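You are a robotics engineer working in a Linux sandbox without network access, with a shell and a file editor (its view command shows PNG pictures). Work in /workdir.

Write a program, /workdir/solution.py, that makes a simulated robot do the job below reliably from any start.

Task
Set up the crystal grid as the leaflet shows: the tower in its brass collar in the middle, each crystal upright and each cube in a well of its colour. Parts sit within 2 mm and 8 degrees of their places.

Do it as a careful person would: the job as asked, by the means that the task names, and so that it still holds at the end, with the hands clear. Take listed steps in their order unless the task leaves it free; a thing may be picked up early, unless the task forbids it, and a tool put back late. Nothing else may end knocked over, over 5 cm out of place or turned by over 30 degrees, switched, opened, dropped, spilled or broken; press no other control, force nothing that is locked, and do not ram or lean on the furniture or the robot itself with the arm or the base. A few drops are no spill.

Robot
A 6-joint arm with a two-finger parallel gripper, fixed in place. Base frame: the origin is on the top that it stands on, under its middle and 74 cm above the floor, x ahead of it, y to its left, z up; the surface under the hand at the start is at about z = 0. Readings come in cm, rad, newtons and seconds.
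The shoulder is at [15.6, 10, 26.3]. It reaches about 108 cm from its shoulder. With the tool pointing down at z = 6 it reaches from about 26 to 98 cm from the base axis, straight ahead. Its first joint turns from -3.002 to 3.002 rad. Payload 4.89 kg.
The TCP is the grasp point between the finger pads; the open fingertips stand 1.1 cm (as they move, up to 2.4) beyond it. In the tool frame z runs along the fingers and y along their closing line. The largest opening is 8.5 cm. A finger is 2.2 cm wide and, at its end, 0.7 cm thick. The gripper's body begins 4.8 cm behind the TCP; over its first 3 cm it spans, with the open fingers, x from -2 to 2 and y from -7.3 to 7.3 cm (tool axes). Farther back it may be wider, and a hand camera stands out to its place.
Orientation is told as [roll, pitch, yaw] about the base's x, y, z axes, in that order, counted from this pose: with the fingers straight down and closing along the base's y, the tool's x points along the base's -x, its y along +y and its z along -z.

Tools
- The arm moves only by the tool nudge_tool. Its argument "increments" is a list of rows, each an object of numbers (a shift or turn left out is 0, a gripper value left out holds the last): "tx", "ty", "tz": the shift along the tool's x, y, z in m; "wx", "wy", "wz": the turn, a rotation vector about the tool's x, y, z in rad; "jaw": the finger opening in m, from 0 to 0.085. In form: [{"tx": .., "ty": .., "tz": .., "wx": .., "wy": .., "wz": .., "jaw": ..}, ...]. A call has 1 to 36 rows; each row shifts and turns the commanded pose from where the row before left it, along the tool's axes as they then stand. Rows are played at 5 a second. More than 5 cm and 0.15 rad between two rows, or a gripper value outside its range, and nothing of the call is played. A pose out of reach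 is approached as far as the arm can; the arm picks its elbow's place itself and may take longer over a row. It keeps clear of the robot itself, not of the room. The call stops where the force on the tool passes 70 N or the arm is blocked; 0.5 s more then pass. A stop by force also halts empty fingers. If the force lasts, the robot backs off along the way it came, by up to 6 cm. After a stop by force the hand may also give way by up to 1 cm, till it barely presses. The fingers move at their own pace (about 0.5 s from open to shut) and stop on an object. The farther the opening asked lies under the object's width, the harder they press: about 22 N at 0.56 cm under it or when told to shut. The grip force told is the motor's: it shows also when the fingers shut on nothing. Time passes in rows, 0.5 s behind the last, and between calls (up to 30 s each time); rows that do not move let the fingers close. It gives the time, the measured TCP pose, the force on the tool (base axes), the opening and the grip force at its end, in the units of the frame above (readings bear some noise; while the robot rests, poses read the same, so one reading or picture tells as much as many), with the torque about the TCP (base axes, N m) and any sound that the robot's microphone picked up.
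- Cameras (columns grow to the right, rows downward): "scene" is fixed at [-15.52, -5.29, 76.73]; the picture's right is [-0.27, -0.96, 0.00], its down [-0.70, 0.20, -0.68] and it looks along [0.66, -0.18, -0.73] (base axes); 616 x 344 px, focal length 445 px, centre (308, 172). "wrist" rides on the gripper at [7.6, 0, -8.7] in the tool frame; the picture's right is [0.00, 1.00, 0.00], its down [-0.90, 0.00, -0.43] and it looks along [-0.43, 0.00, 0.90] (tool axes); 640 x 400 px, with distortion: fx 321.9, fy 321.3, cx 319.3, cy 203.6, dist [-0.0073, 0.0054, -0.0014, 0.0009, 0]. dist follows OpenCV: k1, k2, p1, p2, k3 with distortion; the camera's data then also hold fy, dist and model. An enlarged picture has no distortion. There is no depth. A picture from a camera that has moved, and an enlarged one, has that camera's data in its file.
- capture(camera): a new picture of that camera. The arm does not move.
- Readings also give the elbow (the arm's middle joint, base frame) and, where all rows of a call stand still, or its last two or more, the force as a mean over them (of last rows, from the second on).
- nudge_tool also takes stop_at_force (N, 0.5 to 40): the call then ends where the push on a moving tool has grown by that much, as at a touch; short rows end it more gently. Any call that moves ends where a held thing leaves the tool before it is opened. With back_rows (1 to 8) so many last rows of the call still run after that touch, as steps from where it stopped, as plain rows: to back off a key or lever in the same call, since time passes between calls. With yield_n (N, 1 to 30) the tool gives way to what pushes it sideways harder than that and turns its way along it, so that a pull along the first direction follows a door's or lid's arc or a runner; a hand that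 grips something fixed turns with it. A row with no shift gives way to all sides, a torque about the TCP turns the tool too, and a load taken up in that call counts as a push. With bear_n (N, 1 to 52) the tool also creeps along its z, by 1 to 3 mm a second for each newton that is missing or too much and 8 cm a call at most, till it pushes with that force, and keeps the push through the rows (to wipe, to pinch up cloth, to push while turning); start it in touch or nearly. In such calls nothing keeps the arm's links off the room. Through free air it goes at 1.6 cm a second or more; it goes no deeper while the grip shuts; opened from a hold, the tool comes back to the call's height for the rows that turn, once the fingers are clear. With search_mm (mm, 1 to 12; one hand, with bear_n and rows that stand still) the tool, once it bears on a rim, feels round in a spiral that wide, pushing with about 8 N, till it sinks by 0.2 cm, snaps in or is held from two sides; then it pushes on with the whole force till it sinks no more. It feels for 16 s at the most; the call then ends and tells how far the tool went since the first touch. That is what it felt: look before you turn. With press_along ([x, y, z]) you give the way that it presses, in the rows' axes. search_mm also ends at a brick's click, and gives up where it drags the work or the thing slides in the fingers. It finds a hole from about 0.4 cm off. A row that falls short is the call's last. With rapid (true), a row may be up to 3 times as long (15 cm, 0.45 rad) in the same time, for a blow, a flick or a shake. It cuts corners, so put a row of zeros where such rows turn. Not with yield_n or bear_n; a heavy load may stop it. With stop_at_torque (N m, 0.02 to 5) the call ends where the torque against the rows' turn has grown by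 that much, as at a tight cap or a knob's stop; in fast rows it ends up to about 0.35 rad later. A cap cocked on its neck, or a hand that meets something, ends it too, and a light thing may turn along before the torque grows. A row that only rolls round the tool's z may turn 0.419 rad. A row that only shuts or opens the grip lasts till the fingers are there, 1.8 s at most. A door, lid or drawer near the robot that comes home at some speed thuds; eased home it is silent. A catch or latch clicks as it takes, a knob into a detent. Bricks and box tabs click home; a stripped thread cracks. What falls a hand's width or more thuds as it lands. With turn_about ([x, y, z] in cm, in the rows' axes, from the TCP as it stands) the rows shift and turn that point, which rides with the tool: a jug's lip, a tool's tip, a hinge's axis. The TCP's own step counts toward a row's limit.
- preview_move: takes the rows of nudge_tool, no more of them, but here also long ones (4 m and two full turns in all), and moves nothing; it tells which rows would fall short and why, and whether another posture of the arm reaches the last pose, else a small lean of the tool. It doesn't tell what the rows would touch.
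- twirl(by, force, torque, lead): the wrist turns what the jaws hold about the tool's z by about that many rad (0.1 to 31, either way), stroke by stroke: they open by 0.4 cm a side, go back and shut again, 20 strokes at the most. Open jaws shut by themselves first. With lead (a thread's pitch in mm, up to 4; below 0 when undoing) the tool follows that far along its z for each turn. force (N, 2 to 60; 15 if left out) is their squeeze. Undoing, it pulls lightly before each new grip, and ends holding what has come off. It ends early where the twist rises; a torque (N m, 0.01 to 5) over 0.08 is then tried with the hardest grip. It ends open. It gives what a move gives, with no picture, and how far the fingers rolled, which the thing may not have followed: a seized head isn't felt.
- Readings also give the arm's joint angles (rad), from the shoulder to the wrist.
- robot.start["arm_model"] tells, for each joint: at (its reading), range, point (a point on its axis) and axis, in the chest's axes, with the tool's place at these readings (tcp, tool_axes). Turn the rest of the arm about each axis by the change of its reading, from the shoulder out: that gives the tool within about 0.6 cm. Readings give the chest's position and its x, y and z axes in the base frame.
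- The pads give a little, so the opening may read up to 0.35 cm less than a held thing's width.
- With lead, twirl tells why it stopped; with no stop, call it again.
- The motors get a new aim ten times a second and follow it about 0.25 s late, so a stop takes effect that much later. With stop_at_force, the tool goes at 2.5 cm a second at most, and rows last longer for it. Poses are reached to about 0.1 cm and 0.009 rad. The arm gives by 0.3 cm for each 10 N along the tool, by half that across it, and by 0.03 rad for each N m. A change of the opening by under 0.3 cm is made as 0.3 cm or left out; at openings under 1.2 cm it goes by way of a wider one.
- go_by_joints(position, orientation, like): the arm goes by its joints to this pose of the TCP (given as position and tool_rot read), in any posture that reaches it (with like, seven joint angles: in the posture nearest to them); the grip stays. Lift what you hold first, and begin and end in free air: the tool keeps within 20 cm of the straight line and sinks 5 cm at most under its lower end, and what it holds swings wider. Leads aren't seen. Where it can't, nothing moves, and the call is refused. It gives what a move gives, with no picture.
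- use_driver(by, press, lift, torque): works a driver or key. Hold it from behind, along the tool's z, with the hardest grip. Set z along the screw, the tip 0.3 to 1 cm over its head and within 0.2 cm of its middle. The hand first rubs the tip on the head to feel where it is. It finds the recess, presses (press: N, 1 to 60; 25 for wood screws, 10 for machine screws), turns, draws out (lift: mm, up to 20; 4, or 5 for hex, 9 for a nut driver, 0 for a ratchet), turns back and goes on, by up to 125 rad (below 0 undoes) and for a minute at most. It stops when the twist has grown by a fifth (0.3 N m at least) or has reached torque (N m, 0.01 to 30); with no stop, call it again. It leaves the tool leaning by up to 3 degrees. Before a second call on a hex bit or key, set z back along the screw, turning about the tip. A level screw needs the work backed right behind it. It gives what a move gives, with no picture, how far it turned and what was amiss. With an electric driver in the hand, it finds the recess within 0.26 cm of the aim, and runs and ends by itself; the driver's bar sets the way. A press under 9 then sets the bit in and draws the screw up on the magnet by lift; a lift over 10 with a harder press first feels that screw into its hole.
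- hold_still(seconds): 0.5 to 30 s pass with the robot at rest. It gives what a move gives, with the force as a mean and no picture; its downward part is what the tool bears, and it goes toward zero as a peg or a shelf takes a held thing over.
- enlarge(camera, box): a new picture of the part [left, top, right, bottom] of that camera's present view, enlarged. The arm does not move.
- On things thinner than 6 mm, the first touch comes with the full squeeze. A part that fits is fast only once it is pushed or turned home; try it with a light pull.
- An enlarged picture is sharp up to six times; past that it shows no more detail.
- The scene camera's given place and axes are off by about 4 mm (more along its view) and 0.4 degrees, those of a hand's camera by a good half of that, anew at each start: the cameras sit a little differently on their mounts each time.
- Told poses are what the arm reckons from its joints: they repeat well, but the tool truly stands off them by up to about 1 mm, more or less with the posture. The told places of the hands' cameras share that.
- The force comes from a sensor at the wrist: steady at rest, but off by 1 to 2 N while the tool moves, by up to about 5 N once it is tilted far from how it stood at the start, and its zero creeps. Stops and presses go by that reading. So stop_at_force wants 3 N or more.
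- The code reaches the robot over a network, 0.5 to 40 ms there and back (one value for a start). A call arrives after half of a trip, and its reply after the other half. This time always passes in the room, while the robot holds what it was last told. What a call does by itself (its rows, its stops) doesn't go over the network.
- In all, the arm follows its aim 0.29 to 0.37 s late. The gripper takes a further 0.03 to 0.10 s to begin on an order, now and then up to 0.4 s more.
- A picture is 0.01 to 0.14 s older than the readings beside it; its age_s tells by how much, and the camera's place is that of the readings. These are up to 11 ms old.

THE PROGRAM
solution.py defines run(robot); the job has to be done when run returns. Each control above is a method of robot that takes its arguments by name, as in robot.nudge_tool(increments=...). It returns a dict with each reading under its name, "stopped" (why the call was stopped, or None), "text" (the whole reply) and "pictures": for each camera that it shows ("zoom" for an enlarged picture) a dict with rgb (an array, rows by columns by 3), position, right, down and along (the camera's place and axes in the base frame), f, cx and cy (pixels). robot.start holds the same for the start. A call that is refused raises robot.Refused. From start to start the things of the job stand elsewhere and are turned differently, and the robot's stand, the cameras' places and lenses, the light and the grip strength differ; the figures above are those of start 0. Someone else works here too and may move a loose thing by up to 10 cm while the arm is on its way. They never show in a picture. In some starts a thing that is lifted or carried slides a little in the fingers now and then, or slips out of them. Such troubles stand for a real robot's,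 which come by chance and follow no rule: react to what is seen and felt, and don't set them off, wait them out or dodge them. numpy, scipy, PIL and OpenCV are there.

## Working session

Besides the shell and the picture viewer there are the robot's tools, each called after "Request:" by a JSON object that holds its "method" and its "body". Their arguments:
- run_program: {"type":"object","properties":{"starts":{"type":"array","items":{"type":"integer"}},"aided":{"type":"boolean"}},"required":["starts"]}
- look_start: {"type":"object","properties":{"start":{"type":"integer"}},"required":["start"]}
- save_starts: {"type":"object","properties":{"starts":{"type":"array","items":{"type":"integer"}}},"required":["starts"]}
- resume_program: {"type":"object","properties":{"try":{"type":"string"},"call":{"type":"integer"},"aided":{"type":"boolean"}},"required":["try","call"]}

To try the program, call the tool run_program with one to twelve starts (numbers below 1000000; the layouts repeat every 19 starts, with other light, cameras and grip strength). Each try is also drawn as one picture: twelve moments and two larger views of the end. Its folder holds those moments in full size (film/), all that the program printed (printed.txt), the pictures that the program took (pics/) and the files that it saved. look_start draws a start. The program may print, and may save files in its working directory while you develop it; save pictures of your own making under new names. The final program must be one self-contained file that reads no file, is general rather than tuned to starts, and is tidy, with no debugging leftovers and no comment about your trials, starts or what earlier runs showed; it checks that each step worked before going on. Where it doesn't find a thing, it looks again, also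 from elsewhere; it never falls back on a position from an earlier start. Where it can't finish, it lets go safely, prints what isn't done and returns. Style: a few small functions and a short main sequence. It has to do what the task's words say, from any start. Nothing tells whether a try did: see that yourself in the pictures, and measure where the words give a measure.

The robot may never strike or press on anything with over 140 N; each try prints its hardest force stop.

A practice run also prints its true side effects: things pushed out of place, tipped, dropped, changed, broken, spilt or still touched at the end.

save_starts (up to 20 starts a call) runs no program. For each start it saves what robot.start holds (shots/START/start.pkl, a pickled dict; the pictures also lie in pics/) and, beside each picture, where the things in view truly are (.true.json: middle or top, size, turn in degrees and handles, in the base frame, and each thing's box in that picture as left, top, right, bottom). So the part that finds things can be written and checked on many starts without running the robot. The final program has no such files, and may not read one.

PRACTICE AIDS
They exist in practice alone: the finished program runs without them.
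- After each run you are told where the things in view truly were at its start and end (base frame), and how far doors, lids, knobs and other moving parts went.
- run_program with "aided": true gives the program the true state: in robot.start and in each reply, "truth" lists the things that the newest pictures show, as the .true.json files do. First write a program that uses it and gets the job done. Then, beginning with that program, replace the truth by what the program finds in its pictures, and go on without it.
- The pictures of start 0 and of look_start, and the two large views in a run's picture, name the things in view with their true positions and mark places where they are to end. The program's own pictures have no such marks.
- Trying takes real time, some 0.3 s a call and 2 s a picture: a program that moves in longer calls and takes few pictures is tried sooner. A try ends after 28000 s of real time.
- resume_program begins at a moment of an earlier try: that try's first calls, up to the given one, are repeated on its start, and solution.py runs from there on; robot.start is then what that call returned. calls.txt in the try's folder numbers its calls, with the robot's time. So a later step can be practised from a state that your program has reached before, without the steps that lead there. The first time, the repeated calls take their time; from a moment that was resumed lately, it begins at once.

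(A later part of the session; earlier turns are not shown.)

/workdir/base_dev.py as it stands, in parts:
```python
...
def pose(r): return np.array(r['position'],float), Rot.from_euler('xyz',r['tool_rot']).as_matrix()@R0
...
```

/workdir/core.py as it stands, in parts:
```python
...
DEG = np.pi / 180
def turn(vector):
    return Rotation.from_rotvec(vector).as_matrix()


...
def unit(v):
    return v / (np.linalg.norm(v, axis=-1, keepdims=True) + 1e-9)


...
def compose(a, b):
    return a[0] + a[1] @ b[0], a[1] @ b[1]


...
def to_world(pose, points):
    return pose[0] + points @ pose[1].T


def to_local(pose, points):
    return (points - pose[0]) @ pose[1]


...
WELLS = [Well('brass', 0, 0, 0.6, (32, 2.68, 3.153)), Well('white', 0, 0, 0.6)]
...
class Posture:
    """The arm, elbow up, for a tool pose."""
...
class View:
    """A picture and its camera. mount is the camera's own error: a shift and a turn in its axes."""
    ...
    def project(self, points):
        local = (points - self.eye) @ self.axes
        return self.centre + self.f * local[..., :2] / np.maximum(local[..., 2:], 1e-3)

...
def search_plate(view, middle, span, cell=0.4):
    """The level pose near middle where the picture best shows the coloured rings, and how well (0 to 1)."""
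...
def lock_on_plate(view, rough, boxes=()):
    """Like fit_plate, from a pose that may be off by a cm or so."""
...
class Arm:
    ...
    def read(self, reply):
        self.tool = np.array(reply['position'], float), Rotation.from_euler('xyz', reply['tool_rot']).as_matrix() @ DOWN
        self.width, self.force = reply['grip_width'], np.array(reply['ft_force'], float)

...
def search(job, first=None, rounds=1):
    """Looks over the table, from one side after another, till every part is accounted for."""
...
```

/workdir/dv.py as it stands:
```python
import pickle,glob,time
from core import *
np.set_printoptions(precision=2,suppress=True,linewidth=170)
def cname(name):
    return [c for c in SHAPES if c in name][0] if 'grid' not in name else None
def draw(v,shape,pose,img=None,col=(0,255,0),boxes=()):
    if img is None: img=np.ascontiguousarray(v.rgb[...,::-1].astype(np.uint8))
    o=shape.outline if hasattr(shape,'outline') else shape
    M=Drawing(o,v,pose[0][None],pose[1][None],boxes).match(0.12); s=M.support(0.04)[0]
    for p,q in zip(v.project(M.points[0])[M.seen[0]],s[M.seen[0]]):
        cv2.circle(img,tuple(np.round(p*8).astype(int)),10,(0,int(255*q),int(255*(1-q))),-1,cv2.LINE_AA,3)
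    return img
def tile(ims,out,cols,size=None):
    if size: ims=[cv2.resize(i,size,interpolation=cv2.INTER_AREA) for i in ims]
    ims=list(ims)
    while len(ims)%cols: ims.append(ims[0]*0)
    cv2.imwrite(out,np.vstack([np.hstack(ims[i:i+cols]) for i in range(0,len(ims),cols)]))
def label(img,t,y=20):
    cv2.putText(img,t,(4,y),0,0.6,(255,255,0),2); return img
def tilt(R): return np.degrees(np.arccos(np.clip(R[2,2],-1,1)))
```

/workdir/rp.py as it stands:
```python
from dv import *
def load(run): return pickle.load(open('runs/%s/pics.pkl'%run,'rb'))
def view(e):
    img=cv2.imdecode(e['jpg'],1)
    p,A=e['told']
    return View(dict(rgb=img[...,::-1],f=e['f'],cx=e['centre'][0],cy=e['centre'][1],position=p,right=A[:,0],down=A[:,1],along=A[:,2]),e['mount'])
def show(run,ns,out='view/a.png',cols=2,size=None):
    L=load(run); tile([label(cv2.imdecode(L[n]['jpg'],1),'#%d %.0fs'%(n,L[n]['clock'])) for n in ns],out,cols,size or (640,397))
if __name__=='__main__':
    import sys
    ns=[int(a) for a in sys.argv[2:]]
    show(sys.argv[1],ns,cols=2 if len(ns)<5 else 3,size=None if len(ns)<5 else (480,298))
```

View /workdir/runs/008_start6/film.png

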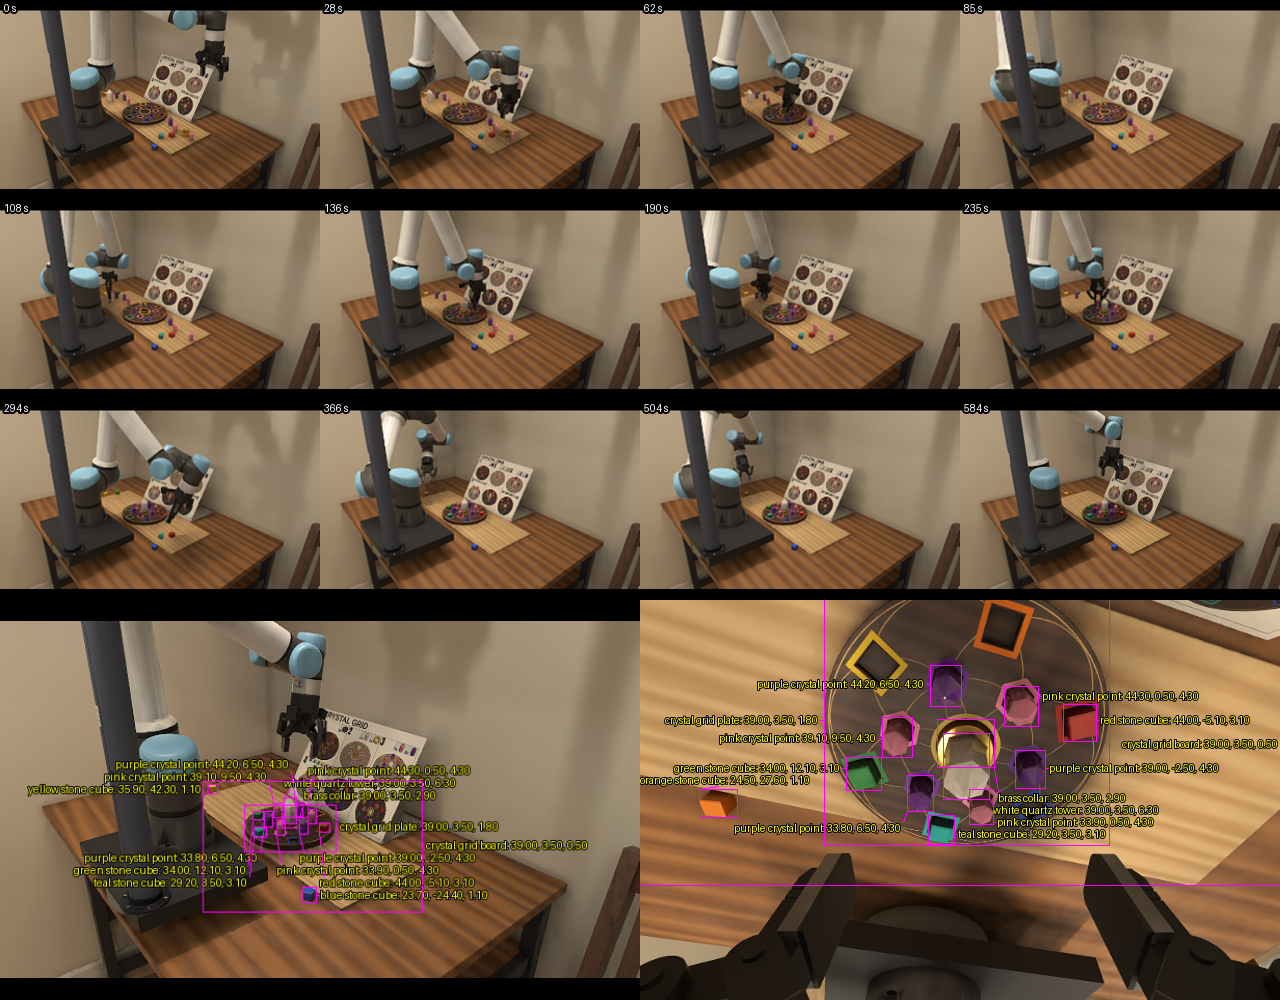

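```bash
cd /workdir && cat > t_room.py <<'E'
from rp import *
ims=[]
for s in (6,9,4,18):
    st=pickle.load(open('shots/%d/start.pkl'%s,'rb')); v=View(st['pictures']['scene'])
    P,q=search_plate(v,(45,0),75,0.5); P,sh=lock_on_plate(v,P)
    k=2; img=cv2.resize(v.rgb[...,::-1].astype(np.uint8),None,fx=k,fy=k,interpolation=cv2.INTER_CUBIC)
    def line(a,b,c):
        pts=to_world(P,np.linspace(np.r_[a,-2.7],np.r_[b,-2.7],60)); ok=(pts-v.eye)@v.axes[:,2]>5
        cv2.polylines(img,[(v.project(pts[ok])*k+0.5).astype(np.int32)],False,c,1)
    for x in (-70,-60,-50,50,60,70): line((x,-60),(x,40),(0,255,0) if abs(x)!=60 else (0,0,255))
    for y in (-60,-50,-40,20,30,40): line((-70,y),(70,y),(0,255,0) if y not in(-50,30) else (0,0,255))
    ims.append(cv2.resize(img,(960,540)))
tile(ims,'view/a.png',2)
E
python t_room.py
python - <<'E'
from rp import *
# wrist position at the blocked poses
for pl,tcp,zt in (((39.0,3.5,-90),(37.82,45.03,10.93),(-0.21,-0.79,-0.574)),((47.7,-7.4,-135),(71.34,22.7,11.95),(-0.17,-0.8,-0.574))):
    B=(np.r_[pl[:2],2.7],turn(Z*pl[2]*DEG)); zt=unit(np.array(zt)); x=unit(np.cross(np.cross(Z,zt),zt))
    R=np.column_stack([x,np.cross(zt,x),zt]); p=Posture((np.array(tcp),R)); print(to_local(B,p.joints))
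E
```

```text
[[-60.67   3.91  22.14]
 [-55.99  -0.07  30.03]
 [-47.32  10.15  30.03]
 [-38.79   2.91  36.78]]
[[-54.61 -15.36  23.15]
 [-47.41 -18.46  29.35]
 [-42.11  -6.15  29.35]
 [-31.16 -10.86  34.7 ]]
```

View /workdir/view/a.png

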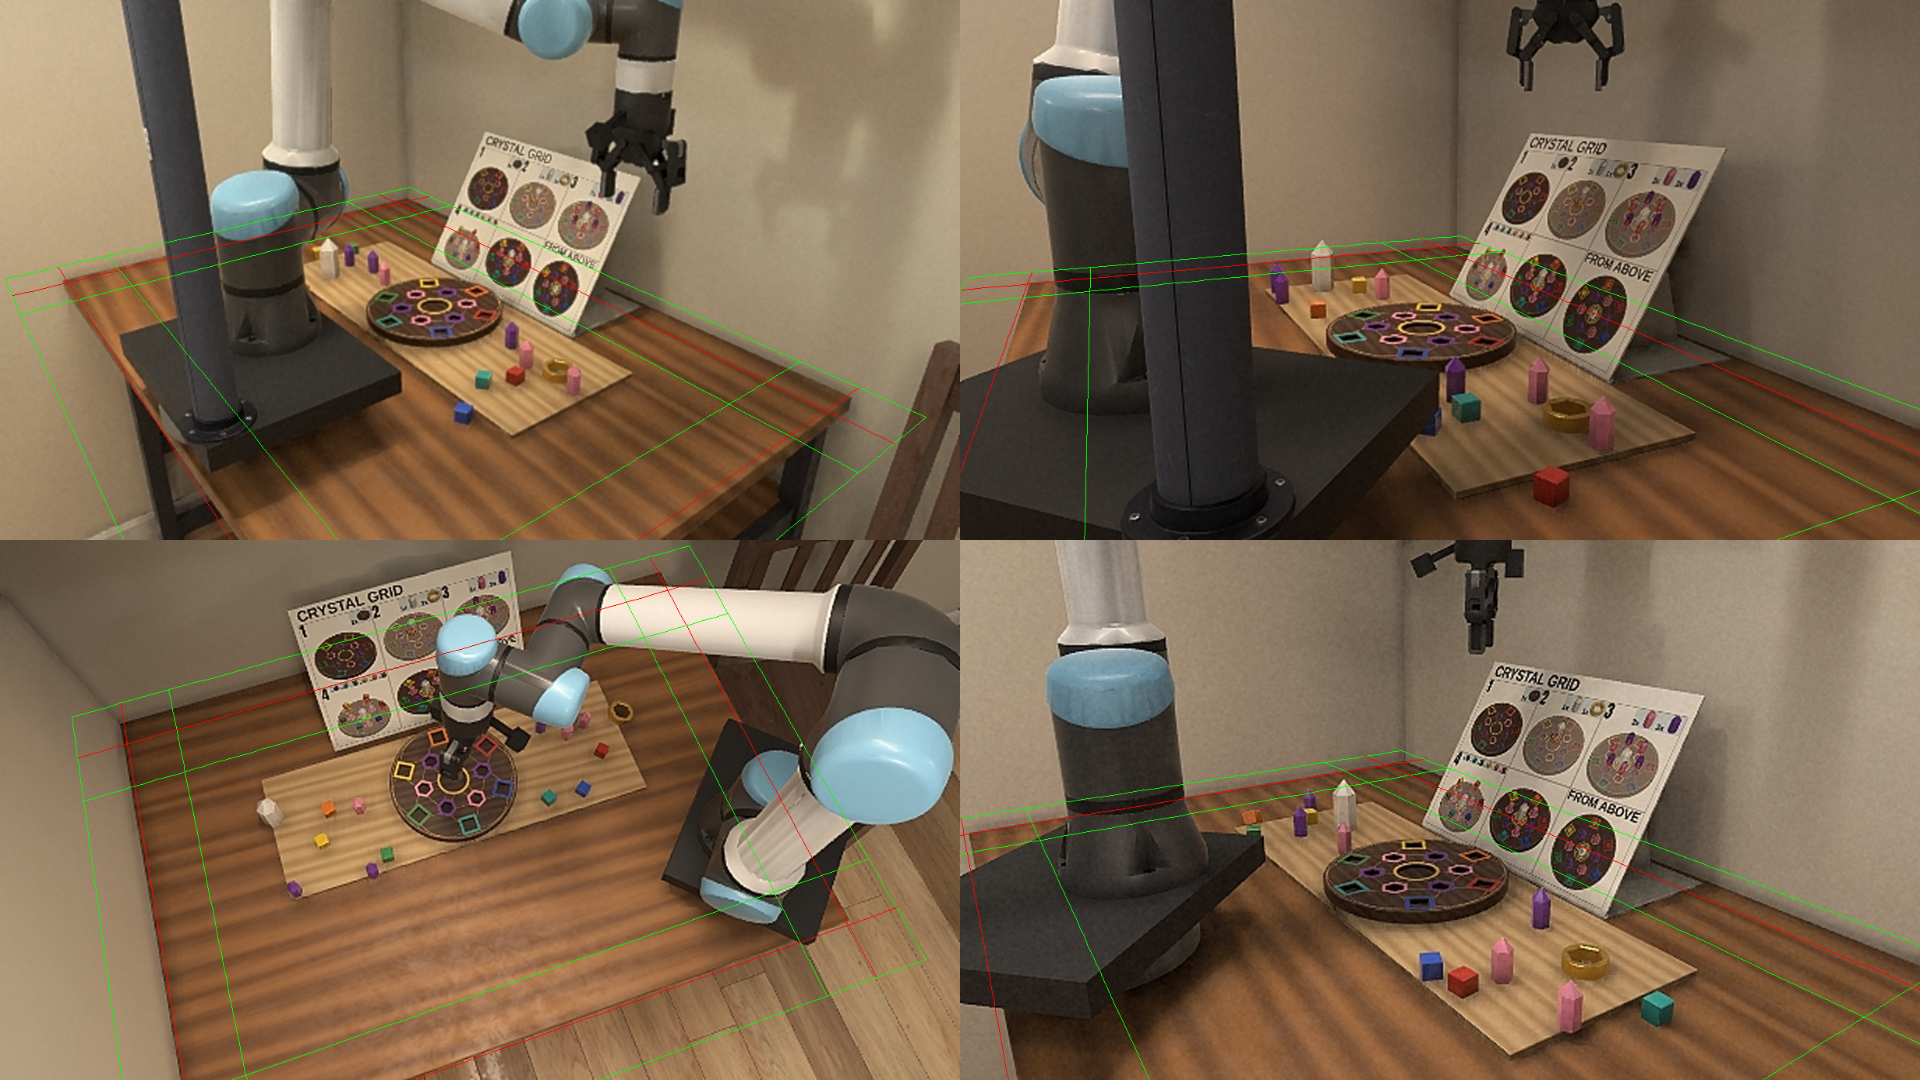

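```bash
cd /workdir && sed -n '/^  [5-8][0-9]\./p' runs/008_start11/log.txt | cut -c1-220; echo ...;  sed -n '/^ 3[45][0-9]\./p;/^ 4[2-7][0-9]\./p' runs/008_start11/log.txt | grep -v seat | cut -c1-220; echo; grep -A16 "PLAN teal" runs/008_start5/log.txt | cut -c1-220;  grep "seat.*teal" runs/008_start5/log.txt
```

```text
  50.1    follow True {'stop_at_force': 6} err [-0.05 -0.06  0.02] F [0.1 0.7 0.2] w 4.79
  51.4    grip #28 True [ 0.01 -0.02  0.  ] [ 0.17 -0.09 -0.49] ev 13.1 sh 0.81 w 3.2
  51.4   took white w 3.2
  54.6    hand #29 True [-0.    0.01 -0.01] [ 0.09 -0.09  0.14] ev 12.4 sh 0.81 w 3.2
  54.6    plate #29 True [ 0.03 -0.01 -0.01] 0.000 sh 0.95
  56.2    hand #30 True [-0.   -0.01 -0.  ] [ 0.    0.15 -0.24] ev 12.6 sh 0.84 w 3.2
  56.2    plate #30 True [-0.01  0.    0.03] 0.000 sh 0.95
  61.3    follow True {'stop_at_force': 8} err [ 0.03 -0.01  0.09] F [-0.7  0.4  4. ] w 3.2
  61.3   insert True
  65.8    seat #32 white True [-0.02  0.05 -0.04] [-0.02  0.39 -0.53] ev 11.9 sh 0.94
  65.8 PLAN purple [ 26.49 -38.18   3.35] y46 t0 well [ 37.5 -39.    4.3] cost 0.1/0.0 pick [ 26.49 -38.18   4.49] y16 t0 place [ 37.49 -39.05   5.4 ] y30 t0 open 3.6
  67.8    id #34 purple [ 26.5 -38.2   3.4] -> purple [ 26.49 -38.14   3.36] y46 t0 4.9:9/0.88
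  67.8   scan #33 missing 
  72.5    follow True {'stop_at_force': 6} err [ 0.02  0.   -0.03] F [-1.1  0.3 -0.4] w 3.64
  73.8    grip #35 True [ 0.01 -0.01  0.  ] [ 0.03 -0.12  0.32] ev 6.9 sh 0.74 w 2.01
  73.8   took purple w 2.01
  76.0    hand #36 True [-0. -0.  0.] [ 0.24 -0.14 -0.99] ev 7.0 sh 0.78 w 2.01
  76.0    plate #36 True [-0.01  0.    0.01] 0.000 sh 0.95
  77.6    hand #37 True [0.   0.01 0.02] [-0.02 -0.2  -0.26] ev 7.1 sh 0.78 w 2.01
  77.6    plate #37 True [-0.01 -0.01 -0.01] 0.000 sh 0.92
  81.7    follow True {'stop_at_force': 8} err [ 0.03 -0.01  0.08] F [0.1 0.7 3.7] w 2.01
  81.7   insert True
  85.4       truth green stone cube [82.0, -36.3, 1.1] tilt 90
  85.4    seat #39 purple True [-0.05  0.03 -0.01] [ 0.24 -0.13 -0.88] ev 7.5 sh 0.87
  85.4 PLAN pink [ 63.55 -36.51   3.35] y42 t0 well [ 40.5 -44.2   4.3] cost 0.2/0.0 pick [ 63.55 -36.51   4.49] y72 t0 place [ 40.47 -44.25   5.39] y30 t0 open 3.6
  87.8    id #41 pink [ 63.5 -36.5   3.4] -> pink [ 63.54 -36.53   3.36] y42 t0 4.9:9/0.92
  87.8    id #42 green [ 83.1 -36.9   1.5] -> green [ 82.05 -36.41   1.1 ] y54 t90 top[ 0.8 -0.6  0. ] 2.2:10/0.90
  87.8   scan #40 missing 
...
 341.1 PLAN red [ 16.97 -24.12   1.1 ] y-43 t90 top[ 0.5  0.9 -0. ] SPOT [ 17.5 -35.    2. ] cost 12.2/6.6 pick [ 18.11 -24.71   2.57] y153 t55 top[-0.7  0.4 -0.6] place [ 16.93 -36.16   3.47] y63 t55 top[ 0.4  0.7 -0.6]
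 348.0    id #121 red [ 17.  -24.1   1.1] -> red [ 16.91 -23.93   1.1 ] y-165 t90 top[ 0.5  0.9 -0. ] 2.2:8/0.93
 348.0   scan #120 missing 
 352.6    STOP stopped in row 11: the force on the tool changed by as much  [ 18.75 -24.91   3.1 ] F [-1.6  0.4  3.6] w 3.76
 352.6    follow False {'stop_at_force': 6} err [ 0.69 -0.39  0.54] F [0.  1.4 1.1] w 3.76
 352.6 TROUBLE the fingers met something
 353.6 PLAN green [ 82.05 -36.41   1.1 ] y54 t90 top[ 0.8 -0.6  0. ] SPOT [ 75.5 -35.1   2. ] cost 4.0/1.3 pick [ 82.05 -36.41   2.68] y144 t0 place [ 75.52 -35.07   3.58] y84 t0 open 3.1
 359.6    id #123 green [ 82.1 -36.4   1.1] -> green [ 82.06 -36.3    1.09] y54 t90 top[ 0.8 -0.6  0. ] 2.2:8/0.91
 359.6   scan #122 missing 
 421.8 PLAN red [ 16.91 -23.93   1.1 ] y-165 t90 top[ 0.5  0.9 -0. ] SPOT [ 17.5 -35.    2. ] cost 9.6/5.5 pick [ 17.72 -24.35   2.87] y153 t35 top[-0.5  0.3 -0.8] place [ 18.01 -35.77   3.78] y123 t35 top[-0.3  0.5 -0.8
 425.4    id #142 red [ 16.9 -23.9   1.1] -> red [ 16.92 -23.95   1.09] y155 t90 top[ 0.5  0.9 -0. ] 2.2:8/0.93
 425.4   scan #141 missing 
 430.1    STOP stopped in row 12: the force on the tool changed by as much  [ 18.08 -24.53   3.4 ] F [-1.7 -0.4  2.4] w 3.76
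 430.1    follow False {'stop_at_force': 6} err [ 0.35 -0.16  0.53] F [-0.3  0.5  0.9] w 3.76
 430.1 TROUBLE the fingers met something
 431.2 PLAN red [ 16.92 -23.95   1.09] y155 t90 top[ 0.5  0.9 -0. ] SPOT [ 17.5 -35.    2. ] cost 9.5/5.6 pick [ 17.73 -24.37   2.87] y153 t35 top[-0.5  0.3 -0.8] place [ 18.01 -35.77   3.78] y123 t35 top[-0.3  0.5 -0.8]
 433.7    id #144 red [ 16.9 -24.    1.1] -> red [ 16.93 -23.94   1.09] y155 t90 top[ 0.5  0.9 -0. ] 2.2:8/0.93
 433.7   scan #143 missing 
 438.4    STOP stopped in row 12: the force on the tool changed by as much  [ 18.12 -24.54   3.39] F [-0.9 -0.7  2.3] w 3.76
 438.4    follow False {'stop_at_force': 6} err [ 0.38 -0.18  0.52] F [ 0.7 -0.5  0.6] w 3.76
 438.4 TROUBLE the fingers met something
 439.5 PLAN red [ 16.93 -23.94   1.09] y155 t90 top[ 0.5  0.9 -0. ] SPOT [ 17.5 -35.    2. ] cost 9.5/5.5 pick [ 17.74 -24.36   2.87] y152 t35 top[-0.5  0.3 -0.8] place [ 18.01 -35.77   3.78] y122 t35 top[-0.3  0.5 -0.8]
 441.9    id #146 red [ 16.9 -23.9   1.1] -> red [ 16.93 -23.96   1.09] y168 t90 top[ 0.5  0.9 -0. ] 2.2:8/0.93
 441.9   scan #145 missing 
 446.5    STOP stopped in row 11: the force on the tool changed by as much  [ 17.95 -24.55   3.38] F [-0.6 -0.2  3.4] w 3.76
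 446.5    follow False {'stop_at_force': 6} err [ 0.22 -0.17  0.51] F [0.3 1.  1.8] w 3.76
 446.5 TROUBLE the fingers met something
 447.6 PLAN red [ 16.93 -23.96   1.09] y168 t90 top[ 0.5  0.9 -0. ] well [ 34.9 -43.9   3.1] cost 2.1/1.2 pick [ 17.22 -24.11   3.55] y153 t12 top[-0.2  0.1 -1. ] place [ 35.2  -43.73   5.55] y-150 t12 top[-0.2 -0.1 -1. 
 449.6    id #148 red [ 16.9 -24.    1.1] -> red [ 16.93 -24.     1.09] y-27 t90 top[-0.5 -0.9  0. ] 2.2:8/0.94
 449.6   scan #147 missing 
 454.5    follow True {'stop_at_force': 6} err [ 0.01  0.03 -0.01] F [ 0.2 -0.1 -0.2] w 3.76
 455.8    grip #149 True [-0.01  0.03 -0.  ] [-0.06 -0.03 -0.14] ev 6.0 sh 0.70 w 2.24
 455.8   took red w 2.24
 458.8    hand #150 True [ 0.01  0.02 -0.04] [ 0.21  0.05 -0.04] ev 4.8 sh 0.65 w 2.19
 458.8    plate #150 True [ 0.   -0.05 -0.02] 0.000 sh 0.87
 460.4    hand #151 True [-0.01  0.02  0.04] [ 0.17  0.28 -0.26] ev 5.1 sh 0.69 w 2.19
 460.4    plate #151 True [ 0.02  0.02 -0.02] 0.000 sh 0.82
 464.3    follow True {'stop_at_force': 8} err [-0.01  0.02  0.15] F [0.  0.3 3.8] w 2.19
 464.3   insert True
 470.9   look_at [ 44. -39.   3.] True [ 43.51 -43.46  22.32] y-90 t11
 470.9    plate #154 True [-0.02 -0.02 -0.01] 0.000 sh 0.90

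 269.5 PLAN teal [ 30.64 -20.08   1.72] y136 t45 top[-0.1  0.7  0.7] well [ 48.5 -24.1   3.1] cost 3.5/0.9 pick [ 30.84 -18.86   4.05] y123 t20 top[-0.2 -0.3 -0.9] place [ 48.46 -23.15   5.59] y-90 t35 top[-0.  -0.6 -0.8
 273.9    id #101 teal [ 30.6 -20.1   1.7] -> teal [ 30.78 -20.16   1.76] y132 t38 top[0.  0.6 0.8] 2.2:6/0.94
 273.9   scan #100 missing 
 278.8    follow True {'stop_at_force': 6} err [-0.    0.02 -0.07] F [-0.8  0.8 -0.7] w 3.8
 280.0    grip #102 True [ 0.03 -0.07  0.  ] [-0.03 -0.01 -0.1 ] ev 5.1 sh 0.90 w 2.2
 280.0   took teal w 2.2
 285.3       truth teal stone cube [48.4, -24.0, 10.7] tilt 1
 285.3    hand #103 True [ 0.24  0.   -0.34] [ 0.4  11.16 -0.35] ev 4.0 sh 0.70 w 2.2
 285.3    plate #103 True [-0.04 -0.03  0.05] 0.000 sh 0.94
 287.1    hand #104 True [-0.12  0.01  0.28] [ 0.61 -1.72 -0.48] ev 3.9 sh 0.61 w 2.2
 287.1    plate #104 True [-0.01  0.03 -0.04] 0.001 sh 0.93
 290.1    STOP stopped in row 7: the force on the tool changed by as much a [ 48.5  -23.51   6.23] F [1.4 0.5 0.3] w 2.2
 290.1    follow False {'stop_at_force': 8} err [ 0.11 -0.01  0.78] F [1.3 0.  0.9] w 2.2
 292.1    hand #105 True [-0.36  0.03  0.75] [ 0.24 19.56  0.31] ev 4.8 sh 0.73 w 2.2
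 292.1    plate #105 True [ 0.   -0.01  0.01] 0.000 sh 0.93
 296.2    follow True {'stop_at_force': 11} err [-0.03 -0.07  0.05] F [0.6 0.2 0.4] w 2.2
 296.2   insert True
 299.6    seat #107 teal True [-0.17  0.06  0.11] [ -0.89   2.27 179.49] ev 6.2 sh 0.85
 406.1    seat #153 teal False [ 0.   -0.1   0.59] [   1.89   -3.47 -170.79] ev 3.7 sh 0.54
 410.5    seat #157 teal False [-0.02  0.02  0.4 ] [   2.57   -1.57 -171.51] ev 4.7 sh 0.71
 418.1    seat #159 teal True [-0.   -0.04  0.22] [  0.65   5.2  174.46] ev 5.4 sh 0.75
```

```bash
cd /workdir && python rp.py 008_start5 102 103 104 105 107 153 157 159 158; python - <<'E'
from rp import *
L=load('008_start5')
for n in (102,103,104,105,106,153,159):
    print(n,[ (t['centre'],t['yaw'],t['tilt']) for t in L[n]['truth'] if 'teal' in t['name']], L[n]['tool'][0])
E
```

```text
102 [([30.9, -20.2, 1.7], 132.0, 37)] [ 31.35 -19.22   4.1 ]
103 [([48.4, -24.0, 10.7], -90.0, 1)] [ 48.38 -23.17  13.18]
104 [([48.4, -23.9, 4.4], -90.0, 12)] [ 48.38 -23.58   7.  ]
105 [([48.3, -23.9, 4.7], -92.0, 10)] [ 48.34 -23.49   7.29]
106 [([48.5, -24.0, 3.4], -91.0, 23)] [ 48.59 -23.79  15.27]
153 [([48.5, -24.0, 3.4], -91.0, 22)] [ 51.69 -30.71  22.33]
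159 [([48.5, -24.0, 3.4], -91.0, 22)] [ 46.18 -37.93  22.4 ]
```

View /workdir/view/a.png

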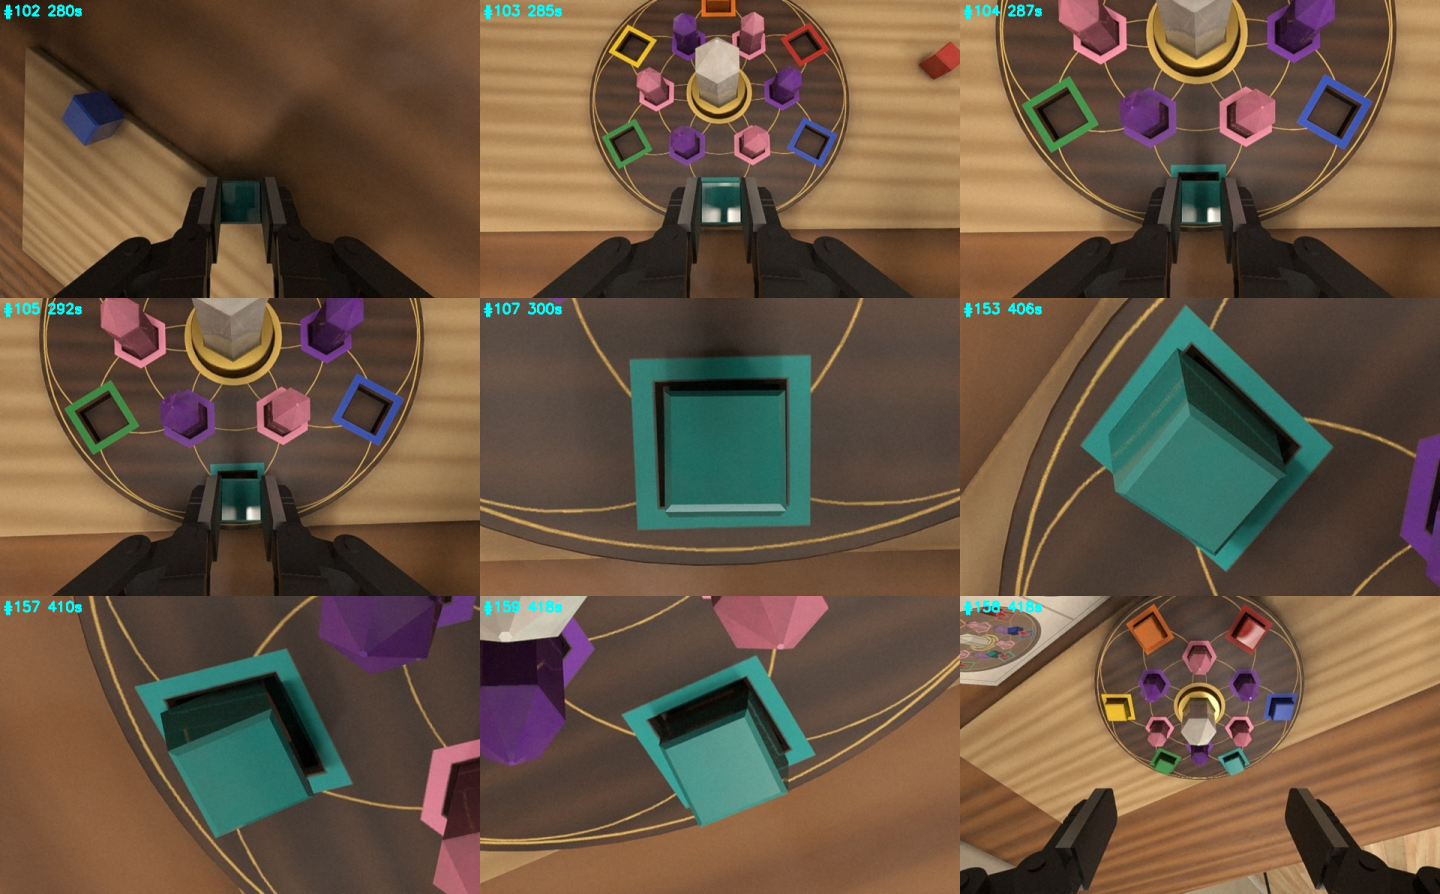

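```bash
cd /workdir && cat > t_hand.py <<'E'
from rp import *
import re,sys
for run in sys.argv[1:]:
    L=load(run); lines=open('runs/%s/log.txt'%run).read().split('\n'); g=None; k=0
    for l in lines:
        m=re.search(r'(grip|hand) #(\d+) (\w+) \[(.*?)\] \[(.*?)\]',l)
        if not m: continue
        e=L[int(m[2])]; d=np.array(m[4].split(),float); r=np.array(m[5].split(),float)
        tr=''
        if e.get('truth'):
            t=min(e['truth'],key=lambda t:np.linalg.norm(np.array(t['centre'])-e['tool'][0]-1.5*e['tool'][1][:,2]))
            loc=to_local(e['tool'],np.array(t['centre']))
            if m[1]=='grip': g=loc
            tr='true move %s tilt %s %s'%(loc-g,t['tilt'],t['name'][:12]); big=np.linalg.norm(loc-g)>0.2
        else: big=False
        k+=1
        if big or np.linalg.norm(d)>0.17 or np.linalg.norm(r)>3 or m[3]!='True': print(run,l[:125].strip(),tr)
    print(run,k)
E
python t_hand.py 008_start{1,2,4,5,6,9,11,17}; grep -h "insert\|STOP.*force" runs/008_*/log.txt | grep -c insert;  grep -h "stop_at_force': 1[147]" runs/008_*/log.txt | wc -l; grep -h "seat.*\(False\|None\)" runs/008_*/log.txt | cut -c1-140
```

```text
008_start1 57.0    hand #29 True [0.   0.   0.33] [-0.06  0.33 -0.17] ev 11.1 sh 0.90 w 3.21 true move [ 0.08 -0.02  0.34] tilt 0 white quartz
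008_start1 58.6    hand #30 True [-0.   -0.03 -0.01] [ 0.09 -0.1  -0.31] ev 11.9 sh 0.88 w 3.21 true move [ 0.05 -0.05  0.33] tilt 0 white quartz
008_start1 64.3    hand #31 True [-0.    0.03  0.04] [0.01 0.02 0.91] ev 11.5 sh 0.87 w 3.21 true move [-0.03 -0.01  0.38] tilt 0 white quartz
008_start1 176.7    hand #67 True [0.   0.   0.23] [ 0.04  0.   -0.23] ev 6.7 sh 0.79 w 2.0 true move [0.03 0.01 0.29] tilt 0 purple cryst
008_start1 178.4    hand #68 True [-0.    0.01  0.01] [-0.12  0.24 -0.02] ev 6.6 sh 0.80 w 2.0 true move [ 0.   -0.04  0.26] tilt 0 purple cryst
008_start1 49
008_start2 80.7    hand #35 True [ 0.32  0.   -0.22] [-1.77 -0.13  1.68] ev 6.4 sh 0.73 w 3.69 true move [-0.03  0.09  0.23] tilt 2 white quartz
008_start2 137.9    hand #53 True [-0.   0.   1.4] [ 0.12 -9.52 -0.03] ev 6.1 sh 0.74 w 2.01 true move [0.13 0.03 1.1 ] tilt 11 pink crystal
008_start2 139.5    hand #54 True [ 0.01 -0.   -0.05] [ 0.27 -0.21 -0.1 ] ev 6.5 sh 0.74 w 2.01 true move [ 0.16 -0.04  1.17] tilt 2 pink crystal
008_start2 393.2    hand #133 True [ 0.03  0.   -0.02] [ 0.08  0.21 -0.01] ev 6.7 sh 0.71 w 2.2 true move [-0.09 -0.12  0.13] tilt 1 green stone 
008_start2 60
008_start4 48
008_start5 285.3    hand #103 True [ 0.24  0.   -0.34] [ 0.4  11.16 -0.35] ev 4.0 sh 0.70 w 2.2 true move [ 0.05 -0.07 -0.  ] tilt 1 teal stone c
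008_start5 287.1    hand #104 True [-0.12  0.01  0.28] [ 0.61 -1.72 -0.48] ev 3.9 sh 0.61 w 2.2 true move [ 0.04 -0.09  0.  ] tilt 12 teal stone c
008_start5 292.1    hand #105 True [-0.36  0.03  0.75] [ 0.24 19.56  0.31] ev 4.8 sh 0.73 w 2.2 true move [ 0.05 -0.06  0.01] tilt 10 teal stone c
008_start5 53
008_start6 45.5    hand #25 True [-0.02  0.02 -0.06] [ 0.33 -5.93 -0.02] ev 21.7 sh 0.74 w 5.02 true move [ 0.02  0.03 -0.07] tilt 7 brass collar
008_start6 51.5    hand #26 True [-0.    0.   -0.13] [-0.73 -4.31  0.81] ev 22.4 sh 0.73 w 5.02 true move [-0.03 -0.01 -0.15] tilt 5 brass collar
008_start6 57.8    hand #27 True [-0.01  0.03 -0.02] [-0.62 -6.94 -0.3 ] ev 24.4 sh 0.80 w 5.02 true move [-0.06  0.05 -0.15] tilt 7 brass collar
008_start6 255.9    hand #82 True [-0.04  0.01  0.18] [-0.03  0.98  0.26] ev 6.8 sh 0.73 w 2.01 true move [-0.02  0.04  0.04] tilt 0 purple cryst
008_start6 278.7    hand #89 True [ 0.04 -0.03 -0.19] [-0.24 -0.47 -0.48] ev 6.5 sh 0.73 w 2.01 true move [-0.08 -0.02  0.05] tilt 1 pink crystal
008_start6 302.1    hand #96 True [-0.06  0.01  0.13] [ 0.3   7.04 -0.16] ev 5.1 sh 0.54 w 2.21 true move [-0.02 -0.04 -0.04] tilt 1 teal stone c
008_start6 303.8    hand #97 True [ 0.11 -0.02 -0.37] [-0.55 -8.04  0.33] ev 6.0 sh 0.71 w 2.21 true move [ 0.01 -0.08 -0.04] tilt 7 teal stone c
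008_start6 46
008_start9 36
008_start11 54
008_start17 377.3    hand #135 True [ 0.   -0.01  0.02] [-0.19  6.6  -0.33] ev 5.0 sh 0.71 w 2.2 true move [0.03 0.03 0.04] tilt 90 green stone 
008_start17 54
108
37
 378.9    seat #145 green False [0.05 0.06 0.46] [ 4.35  0.26 -0.52] ev 7.9 sh 0.79
 378.9    seat #146 teal False [ 0.   -0.29  0.84] [ -0.72   0.71 -89.94] ev 7.8 sh 0.79
 260.1    seat #96 green False [0.21 0.05 0.55] [0.08 0.38 0.16] ev 7.1 sh 0.87
 363.0    seat #131 brass False [-0.04 -0.06 -0.1 ] [ 0.73 -0.13 -0.45] ev 8.3 sh 0.53
 406.1    seat #141 brass False [-0.13 -0.04  0.31] [ 0.01 -2.14 -0.  ] ev 8.1 sh 0.76
 406.1    seat #153 teal False [ 0.   -0.1   0.59] [   1.89   -3.47 -170.79] ev 3.7 sh 0.54
 410.5    seat #157 teal False [-0.02  0.02  0.4 ] [   2.57   -1.57 -171.51] ev 4.7 sh 0.71
```

```bash
cd /workdir && sed -n '/^  [3-6][0-9]\./p' runs/008_start6/log.txt | cut -c1-200 | head -32;  for s in 1 2 4 5 6 9 11 17; do echo == $s; awk '/PLAN/{c=$3} /follow.*stop_at_force.: (8|11|14|17)/{print c,$1,$3,$5,$6,$7,$8,$9,$10,$11,$12,$13,$14,$15}' runs/008_start$s/log.txt | sed 's/stop_at_force//' | grep -v "True" | head -14; done
```

```text
  32.3    follow True {'stop_at_force': 6} err [ 0.07 -0.01  0.  ] F [0.2 0.1 1. ] w 6.6
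  34.3    grip #22 True [0.04 0.01 0.  ] [-0.03  0.26 -0.08] ev 24.2 sh 0.83 w 5.02
  34.3   took brass w 5.02
  37.8    hand #23 True [-0.01  0.03 -0.08] [-0.22  0.91 -0.09] ev 21.5 sh 0.74 w 5.02
  37.8    plate #23 True [ 0.02 -0.01 -0.  ] 0.000 sh 0.95
  39.6    hand #24 True [-0.01 -0.01  0.05] [-0.19 -0.8   0.17] ev 22.7 sh 0.79 w 5.02
  39.6    plate #24 True [-0.01  0.    0.02] 0.000 sh 0.95
  43.3    STOP stopped in row 8: the force on the tool changed by as much a [38.96  3.48  5.4 ] F [-0.2 -0.4 -0.7] w 5.02
  43.3    follow False {'stop_at_force': 8} err [-0.04 -0.02  0.41] F [-0.4  0.4  0.4] w 5.02
  45.5    hand #25 True [-0.02  0.02 -0.06] [ 0.33 -5.93 -0.02] ev 21.7 sh 0.74 w 5.02
  45.5    plate #25 True [ 0.03 -0.02 -0.02] 0.000 sh 0.95
  49.3    STOP stopped in row 9: the force on the tool changed by as much a [39.28  3.37  5.47] F [-0.1 -0.7  0. ] w 5.02
  49.3    follow False {'stop_at_force': 11} err [-0.03 -0.01  0.58] F [-0.3 -0.9  1.6] w 5.02
  51.5    hand #26 True [-0.    0.   -0.13] [-0.73 -4.31  0.81] ev 22.4 sh 0.73 w 5.02
  51.5    plate #26 True [-0.01  0.03  0.04] 0.001 sh 0.95
  55.5    STOP stopped in row 10: the force on the tool changed by as much  [39.3   3.37  5.21] F [ 0.5 -1.  -0.4] w 5.02
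  55.5    follow False {'stop_at_force': 14} err [-0.08 -0.1   0.43] F [-0.3 -1.3  1.3] w 5.02
  57.8    hand #27 True [-0.01  0.03 -0.02] [-0.62 -6.94 -0.3 ] ev 24.4 sh 0.80 w 5.02
  57.8    plate #27 True [ 0.01  0.01 -0.  ] 0.000 sh 0.95
  63.0    follow True {'stop_at_force': 17} err [-0.01  0.    0.35] F [-3.4 -0.3 11.1] w 5.02
  64.1   insert False
  67.9    hand #28 True [-0.02 -0.03 -0.  ] [-0.04 -0.05 -0.07] ev 17.7 sh 0.57 w 5.02
== 1
white 62.1 False 8} err [0.02 0.04 1.48] F [-0.9 0.7 1.6] w 3.21
white 68.0 False 11} err [-0.01 0.01 1.32] F [-0.3 0.2 0.4] w 3.21
purple 87.6 False 8} err [-0.01 -0.01 0.64] F [-1.1 0.8 -0.7] w 2.0
pink 148.1 False 8} err [ 0.01 -0.03 0.73] F [0.8 0.8 0.7] w
pink 153.9 False 11} err [-0.01 -0.06 0.82] F [-0.6 -0.5 0.8] w 2.0
== 2
orange 291.8 False 8} err [ 0.02 -0.01 0.49] F [-0.4 1. 0.8] w
orange 297.7 False 11} err [-0.03 -0.09 0.56] F [0. 0.5 1.2] w 2.2
blue 345.4 False 8} err [ 0.04 -0.01 0.51] F [0. 0.6 0.8] w
blue 351.2 False 11} err [-0.08 -0.01 0.46] F [-0.2 0.2 -0.6] w 2.2
== 4
pink 88.7 False 8} err [ 0. -0. 0.78] F [-0.2 -0.4 -0.8] w
pink 94.0 False 11} err [-0. -0.03 0.92] F [-1.3 0.6 0.8] w 2.0
pink 99.7 False 14} err [-0.04 -0.04 0.78] F [-0.7 -0.3 0.7] w 2.0
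pink 189.0 False 8} err [0.02 0. 0.73] F [-0.3 -0.6 -0.3] w 2.0
red 341.7 False 8} err [ 0. -0.06 0.45] F [ 0.4 -0.1 1.1]
red 347.3 False 11} err [0.02 0.01 0.47] F [-0.6 -0.4 1.5] w 2.19
== 5
teal 290.1 False 8} err [ 0.11 -0.01 0.78] F [1.3 0. 0.9] w
red 315.0 False 8} err [ 0. -0.05 0.53] F [ 0.1 0.5 -0.7]
red 320.6 False 11} err [-0. -0. 0.53] F [-1.1 1.5 0.2] w 2.2
yellow 345.9 False 8} err [ 0.02 -0.11 0.58] F [-0.2 0.3 0.7] w
yellow 351.4 False 11} err [0.02 0.01 0.62] F [-2.1 0.3 1.4] w 2.2
== 6
brass 43.3 False 8} err [-0.04 -0.02 0.41] F [-0.4 0.4 0.4] w 5.02
brass 49.3 False 11} err [-0.03 -0.01 0.58] F [-0.3 -0.9 1.6] w 5.02
brass 55.5 False 14} err [-0.08 -0.1 0.43] F [-0.3 -1.3 1.3] w 5.02
white 118.2 False 8} err [ 0.01 0.03 -0.01] F [-0.6 0.7 8.7] w
pink 138.8 False 8} err [ 0.05 -0.01 0.7 ] F [0.2 0. 0.2]
pink 144.7 False 11} err [-0.08 -0.04 0.61] F [-0.5 0. -0.5] w 2.01
purple 164.5 False 8} err [ 0.03 -0.01 0.82] F [ 0. 0.1 -0.7]
purple 170.2 False 11} err [-0.08 0. 0.76] F [-1.3 -0.1 0.6] w 2.01
pink 220.3 False 8} err [-0.02 -0.04 0.93] F [-0.3 0.3 0. ] w
pink 226.0 False 11} err [-0.06 -0.02 0.99] F [-1.1 -0.7 0.8] w 2.01
pink 232.0 False 14} err [ 0. -0.05 0.95] F [-0.9 -0.1 1.4] w
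pink 284.8 False 8} err [-0. -0.06 0.16] F [-1. -0.9 -0.3] w 2.01
teal 307.6 False 8} err [ 0. -0.04 0.36] F [-0.9 -0.4 1.6] w
== 9
== 11
pink 101.8 False 8} err [0.05 0.01 0.81] F [-0.2 1.2 -0.8] w 2.01
pink 129.2 False 8} err [ 0.04 -0.05 0.78] F [0.2 1. 0.8] w
pink 134.9 False 11} err [-0.01 -0.05 0.78] F [-0.3 0.6 1.3] w 2.01
purple 228.9 False 8} err [ 0.02 -0.02 0.67] F [-0.2 0.3 0. ]
purple 234.9 False 11} err [-0.05 -0.03 0.73] F [-1.1 0.2 1.6] w 2.01
blue 331.4 False 8} err [ 0.07 -0.04 0.54] F [-0.7 0.5 1.5] w
== 17
pink 115.9 False 8} err [ 0. -0.06 0.73] F [0.2 0.2 0.9] w
pink 121.4 False 11} err [-0.03 -0.03 0.72] F [-0.1 -0.7 0.9] w 2.0
pink 168.5 False 8} err [ 0.01 -0.02 0.09] F [-0.3 -0.4 1.2] w
blue 268.0 False 8} err [-0.01 -0.06 0.49] F [-0.6 0.7 0.1] w 2.2
blue 273.5 False 11} err [-0.02 0.01 0.52] F [-0.6 0.3 0.9] w 2.2
```

```bash
cd /workdir && cat > t_ins.py <<'E'
from rp import *
import re,sys
rows=[]
for run in sys.argv[1:]:
    L=load(run); lines=open('runs/%s/log.txt'%run).read().split('\n')
    tp=[t for e in L for t in (e['truth'] or []) if 'plate' in t['name']][-1]; TP=(np.r_[tp['centre'][:2],2.7],turn(Z*tp['yaw']*DEG))
    out=[]
    for i,l in enumerate(lines):
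        m=re.search(r"follow (\w+) \{'stop_at_force': 8\} err \[(.*?)\]",l)
        if not m: continue
        err=np.array(m[2].split(),float)
        n=int(re.search(r'#(\d+)',[x for x in lines[:i] if ' hand #' in x][-1])[1]); e=L[n]; nxt=L[n+1]
        t=min(e['truth'],key=lambda t:np.linalg.norm(np.array(t['centre'])-e['tool'][0]-1.5*e['tool'][1][:,2]))
        bel=compose(e['tool'],e['load'][1])[0]
        dp=np.array(t['centre'])-bel
        w=min(WELLS,key=lambda w:np.linalg.norm((to_world(TP,w.pose[0])-bel)[:2]))
        dw=to_world(TP,w.pose[0])-to_world(nxt['plate'],w.pose[0])
        off=(dp-dw+err)*(1,1,0); R=e['tool'][1]
        bad=err[2]>0.3
        out.append(np.r_[(off@R)[:2],bad,(dp@R),(dw@R)[:2],(err*(1,1,0)@R)[:2]])
        if bad: print(run,t['name'][:8],'off(tool)',(off@R)[:2],'part',dp@R,'well',(dw@R)[:2],'arm',(err*(1,1,0)@R)[:2])
    out=np.array(out); print(run,'mean',out.mean(0),'\n     sd',out.std(0), 'mount',L[-1]['mount'][:3]); rows.append(out)
r=np.vstack(rows); d=np.hypot(r[:,0],r[:,1]); print('ok',np.percentile(d[r[:,2]==0],[10,50,90]),'bad',np.percentile(d[r[:,2]==1],[10,50,90])); print(r.mean(0),r.std(0))
E
python t_ins.py 008_start{1,2,4,5,6,9,11,17}; grep -m3 -A1 "force" runs/008_start6/calls.txt | cut -c1-400
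```

```text
008_start1 white qu off(tool) [ 0.04 -0.02] part [ 0.05 -0.07  0.  ] well [ 0.06 -0.03] arm [0.04 0.02]
008_start1 purple c off(tool) [0.08 0.05] part [ 0.06 -0.01 -0.03] well [-0.03 -0.06] arm [-0.01  0.  ]
008_start1 pink cry off(tool) [0.02 0.09] part [0.02 0.02 0.  ] well [-0.01 -0.04] arm [-0.01  0.03]
008_start1 mean [ 0.03  0.01  0.21  0.05 -0.06 -0.01  0.01 -0.05 -0.01  0.02] 
     sd [0.04 0.03 0.41 0.03 0.04 0.05 0.03 0.01 0.02 0.02] mount [-0.19  0.04 -0.01]
008_start2 orange s off(tool) [0.12 0.11] part [ 0.19 -0.03 -0.07] well [ 0.09 -0.13] arm [0.02 0.01]
008_start2 blue sto off(tool) [0.02 0.06] part [-0.01 -0.08 -0.03] well [ 0.02 -0.15] arm [ 0.04 -0.01]
008_start2 mean [ 0.02  0.02  0.14  0.14 -0.06 -0.02  0.12 -0.08  0.    0.  ] 
     sd [0.05 0.05 0.35 0.07 0.05 0.09 0.04 0.05 0.03 0.02] mount [0.12 0.04 0.24]
008_start4 pink cry off(tool) [-0.08 -0.02] part [-0.1   0.02  0.05] well [-0.02  0.04] arm [0. 0.]
008_start4 pink cry off(tool) [0.01 0.04] part [0.1  0.03 0.01] well [ 0.1  -0.01] arm [0.02 0.01]
008_start4 red ston off(tool) [ 0.   -0.03] part [ 0.12 -0.   -0.06] well [0.06 0.04] arm [-0.06  0.02]
008_start4 mean [-0.    0.03  0.21  0.04  0.04 -0.    0.05  0.02  0.01  0.01] 
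     sd [0.07 0.06 0.41 0.08 0.04 0.07 0.05 0.03 0.03 0.01] mount [ 0.12 -0.   -0.21]
008_start5 teal sto off(tool) [-0.18  0.02] part [-0.32  0.04  0.35] well [ 0.04 -0.09] arm [ 0.01 -0.11]
008_start5 red ston off(tool) [-0.02 -0.  ] part [-0.04 -0.07 -0.  ] well [ 0.01 -0.1 ] arm [ 0.02 -0.04]
008_start5 yellow s off(tool) [ 0.07 -0.14] part [ 0.01 -0.18  0.03] well [ 0.03 -0.12] arm [ 0.09 -0.07]
008_start5 mean [-0.01  0.01  0.21 -0.    0.02  0.01  0.03  0.02  0.    0.  ] 
     sd [0.06 0.06 0.41 0.11 0.07 0.1  0.06 0.07 0.03 0.05] mount [-0.06 -0.1   0.35]
008_start6 brass co off(tool) [-0.04  0.01] part [-0.08  0.03  0.13] well [-0.01 -0.01] arm [ 0.03 -0.03]
008_start6 pink cry off(tool) [-0.01  0.06] part [ 0.03  0.01 -0.03] well [ 0.01 -0.02] arm [-0.03  0.04]
008_start6 purple c off(tool) [-0.11  0.09] part [-0.1   0.03 -0.04] well [-0.01 -0.03] arm [-0.02  0.02]
008_start6 pink cry off(tool) [-0.07 -0.05] part [-0.06 -0.04  0.11] well [0.05 0.  ] arm [ 0.04 -0.  ]
008_start6 teal sto off(tool) [-0.07 -0.03] part [ 0.   -0.01 -0.19] well [ 0.02 -0.02] arm [ 0.   -0.04]
008_start6 mean [-0.02  0.03  0.42  0.01  0.   -0.02  0.01 -0.02 -0.01  0.  ] 
     sd [0.05 0.05 0.49 0.06 0.03 0.11 0.03 0.02 0.03 0.03] mount [-0.36  0.03  0.41]
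008_start9 mean [-0.    0.01  0.   -0.04 -0.01  0.01 -0.04 -0.01 -0.    0.01] 
     sd [0.06 0.05 0.   0.07 0.09 0.08 0.03 0.07 0.03 0.02] mount [-0.08  0.09  0.02]
008_start11 pink cry off(tool) [ 0.02 -0.02] part [ 0.02 -0.05  0.05] well [ 0.05 -0.01] arm [0.05 0.02]
008_start11 pink cry off(tool) [-0.    0.02] part [ 0.04 -0.05 -0.07] well [ 0.05 -0.01] arm [0.01 0.06]
008_start11 purple c off(tool) [0.02 0.06] part [0.07 0.01 0.03] well [ 0.03 -0.02] arm [-0.02  0.02]
008_start11 blue sto off(tool) [0.11 0.03] part [ 0.07 -0.03  0.01] well [ 0.03 -0.06] arm [0.08 0.  ]
008_start11 mean [ 0.01  0.02  0.29  0.03 -0.02 -0.01  0.03 -0.03  0.01  0.02] 
     sd [0.04 0.03 0.45 0.03 0.02 0.05 0.01 0.01 0.03 0.02] mount [ 0.09 -0.06  0.29]
008_start17 pink cry off(tool) [ 0.01 -0.  ] part [ 0.08 -0.07 -0.06] well [ 0.04 -0.01] arm [-0.03  0.05]
008_start17 blue sto off(tool) [0.06 0.03] part [ 0.07 -0.06 -0.04] well [ 0.03 -0.03] arm [0.02 0.06]
008_start17 mean [ 0.01  0.01  0.14  0.04 -0.04 -0.03  0.03 -0.02 -0.01  0.03] 
     sd [0.04 0.03 0.35 0.04 0.04 0.05 0.02 0.02 0.03 0.02] mount [ 0.19 -0.04  0.17]
ok [0.01 0.06 0.1 ] bad [0.02 0.06 0.15]
[ 0.    0.02  0.2   0.04 -0.02 -0.01  0.03 -0.02  0.    0.01] [0.06 0.05 0.4  0.08 0.06 0.08 0.06 0.05 0.03 0.03]
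```

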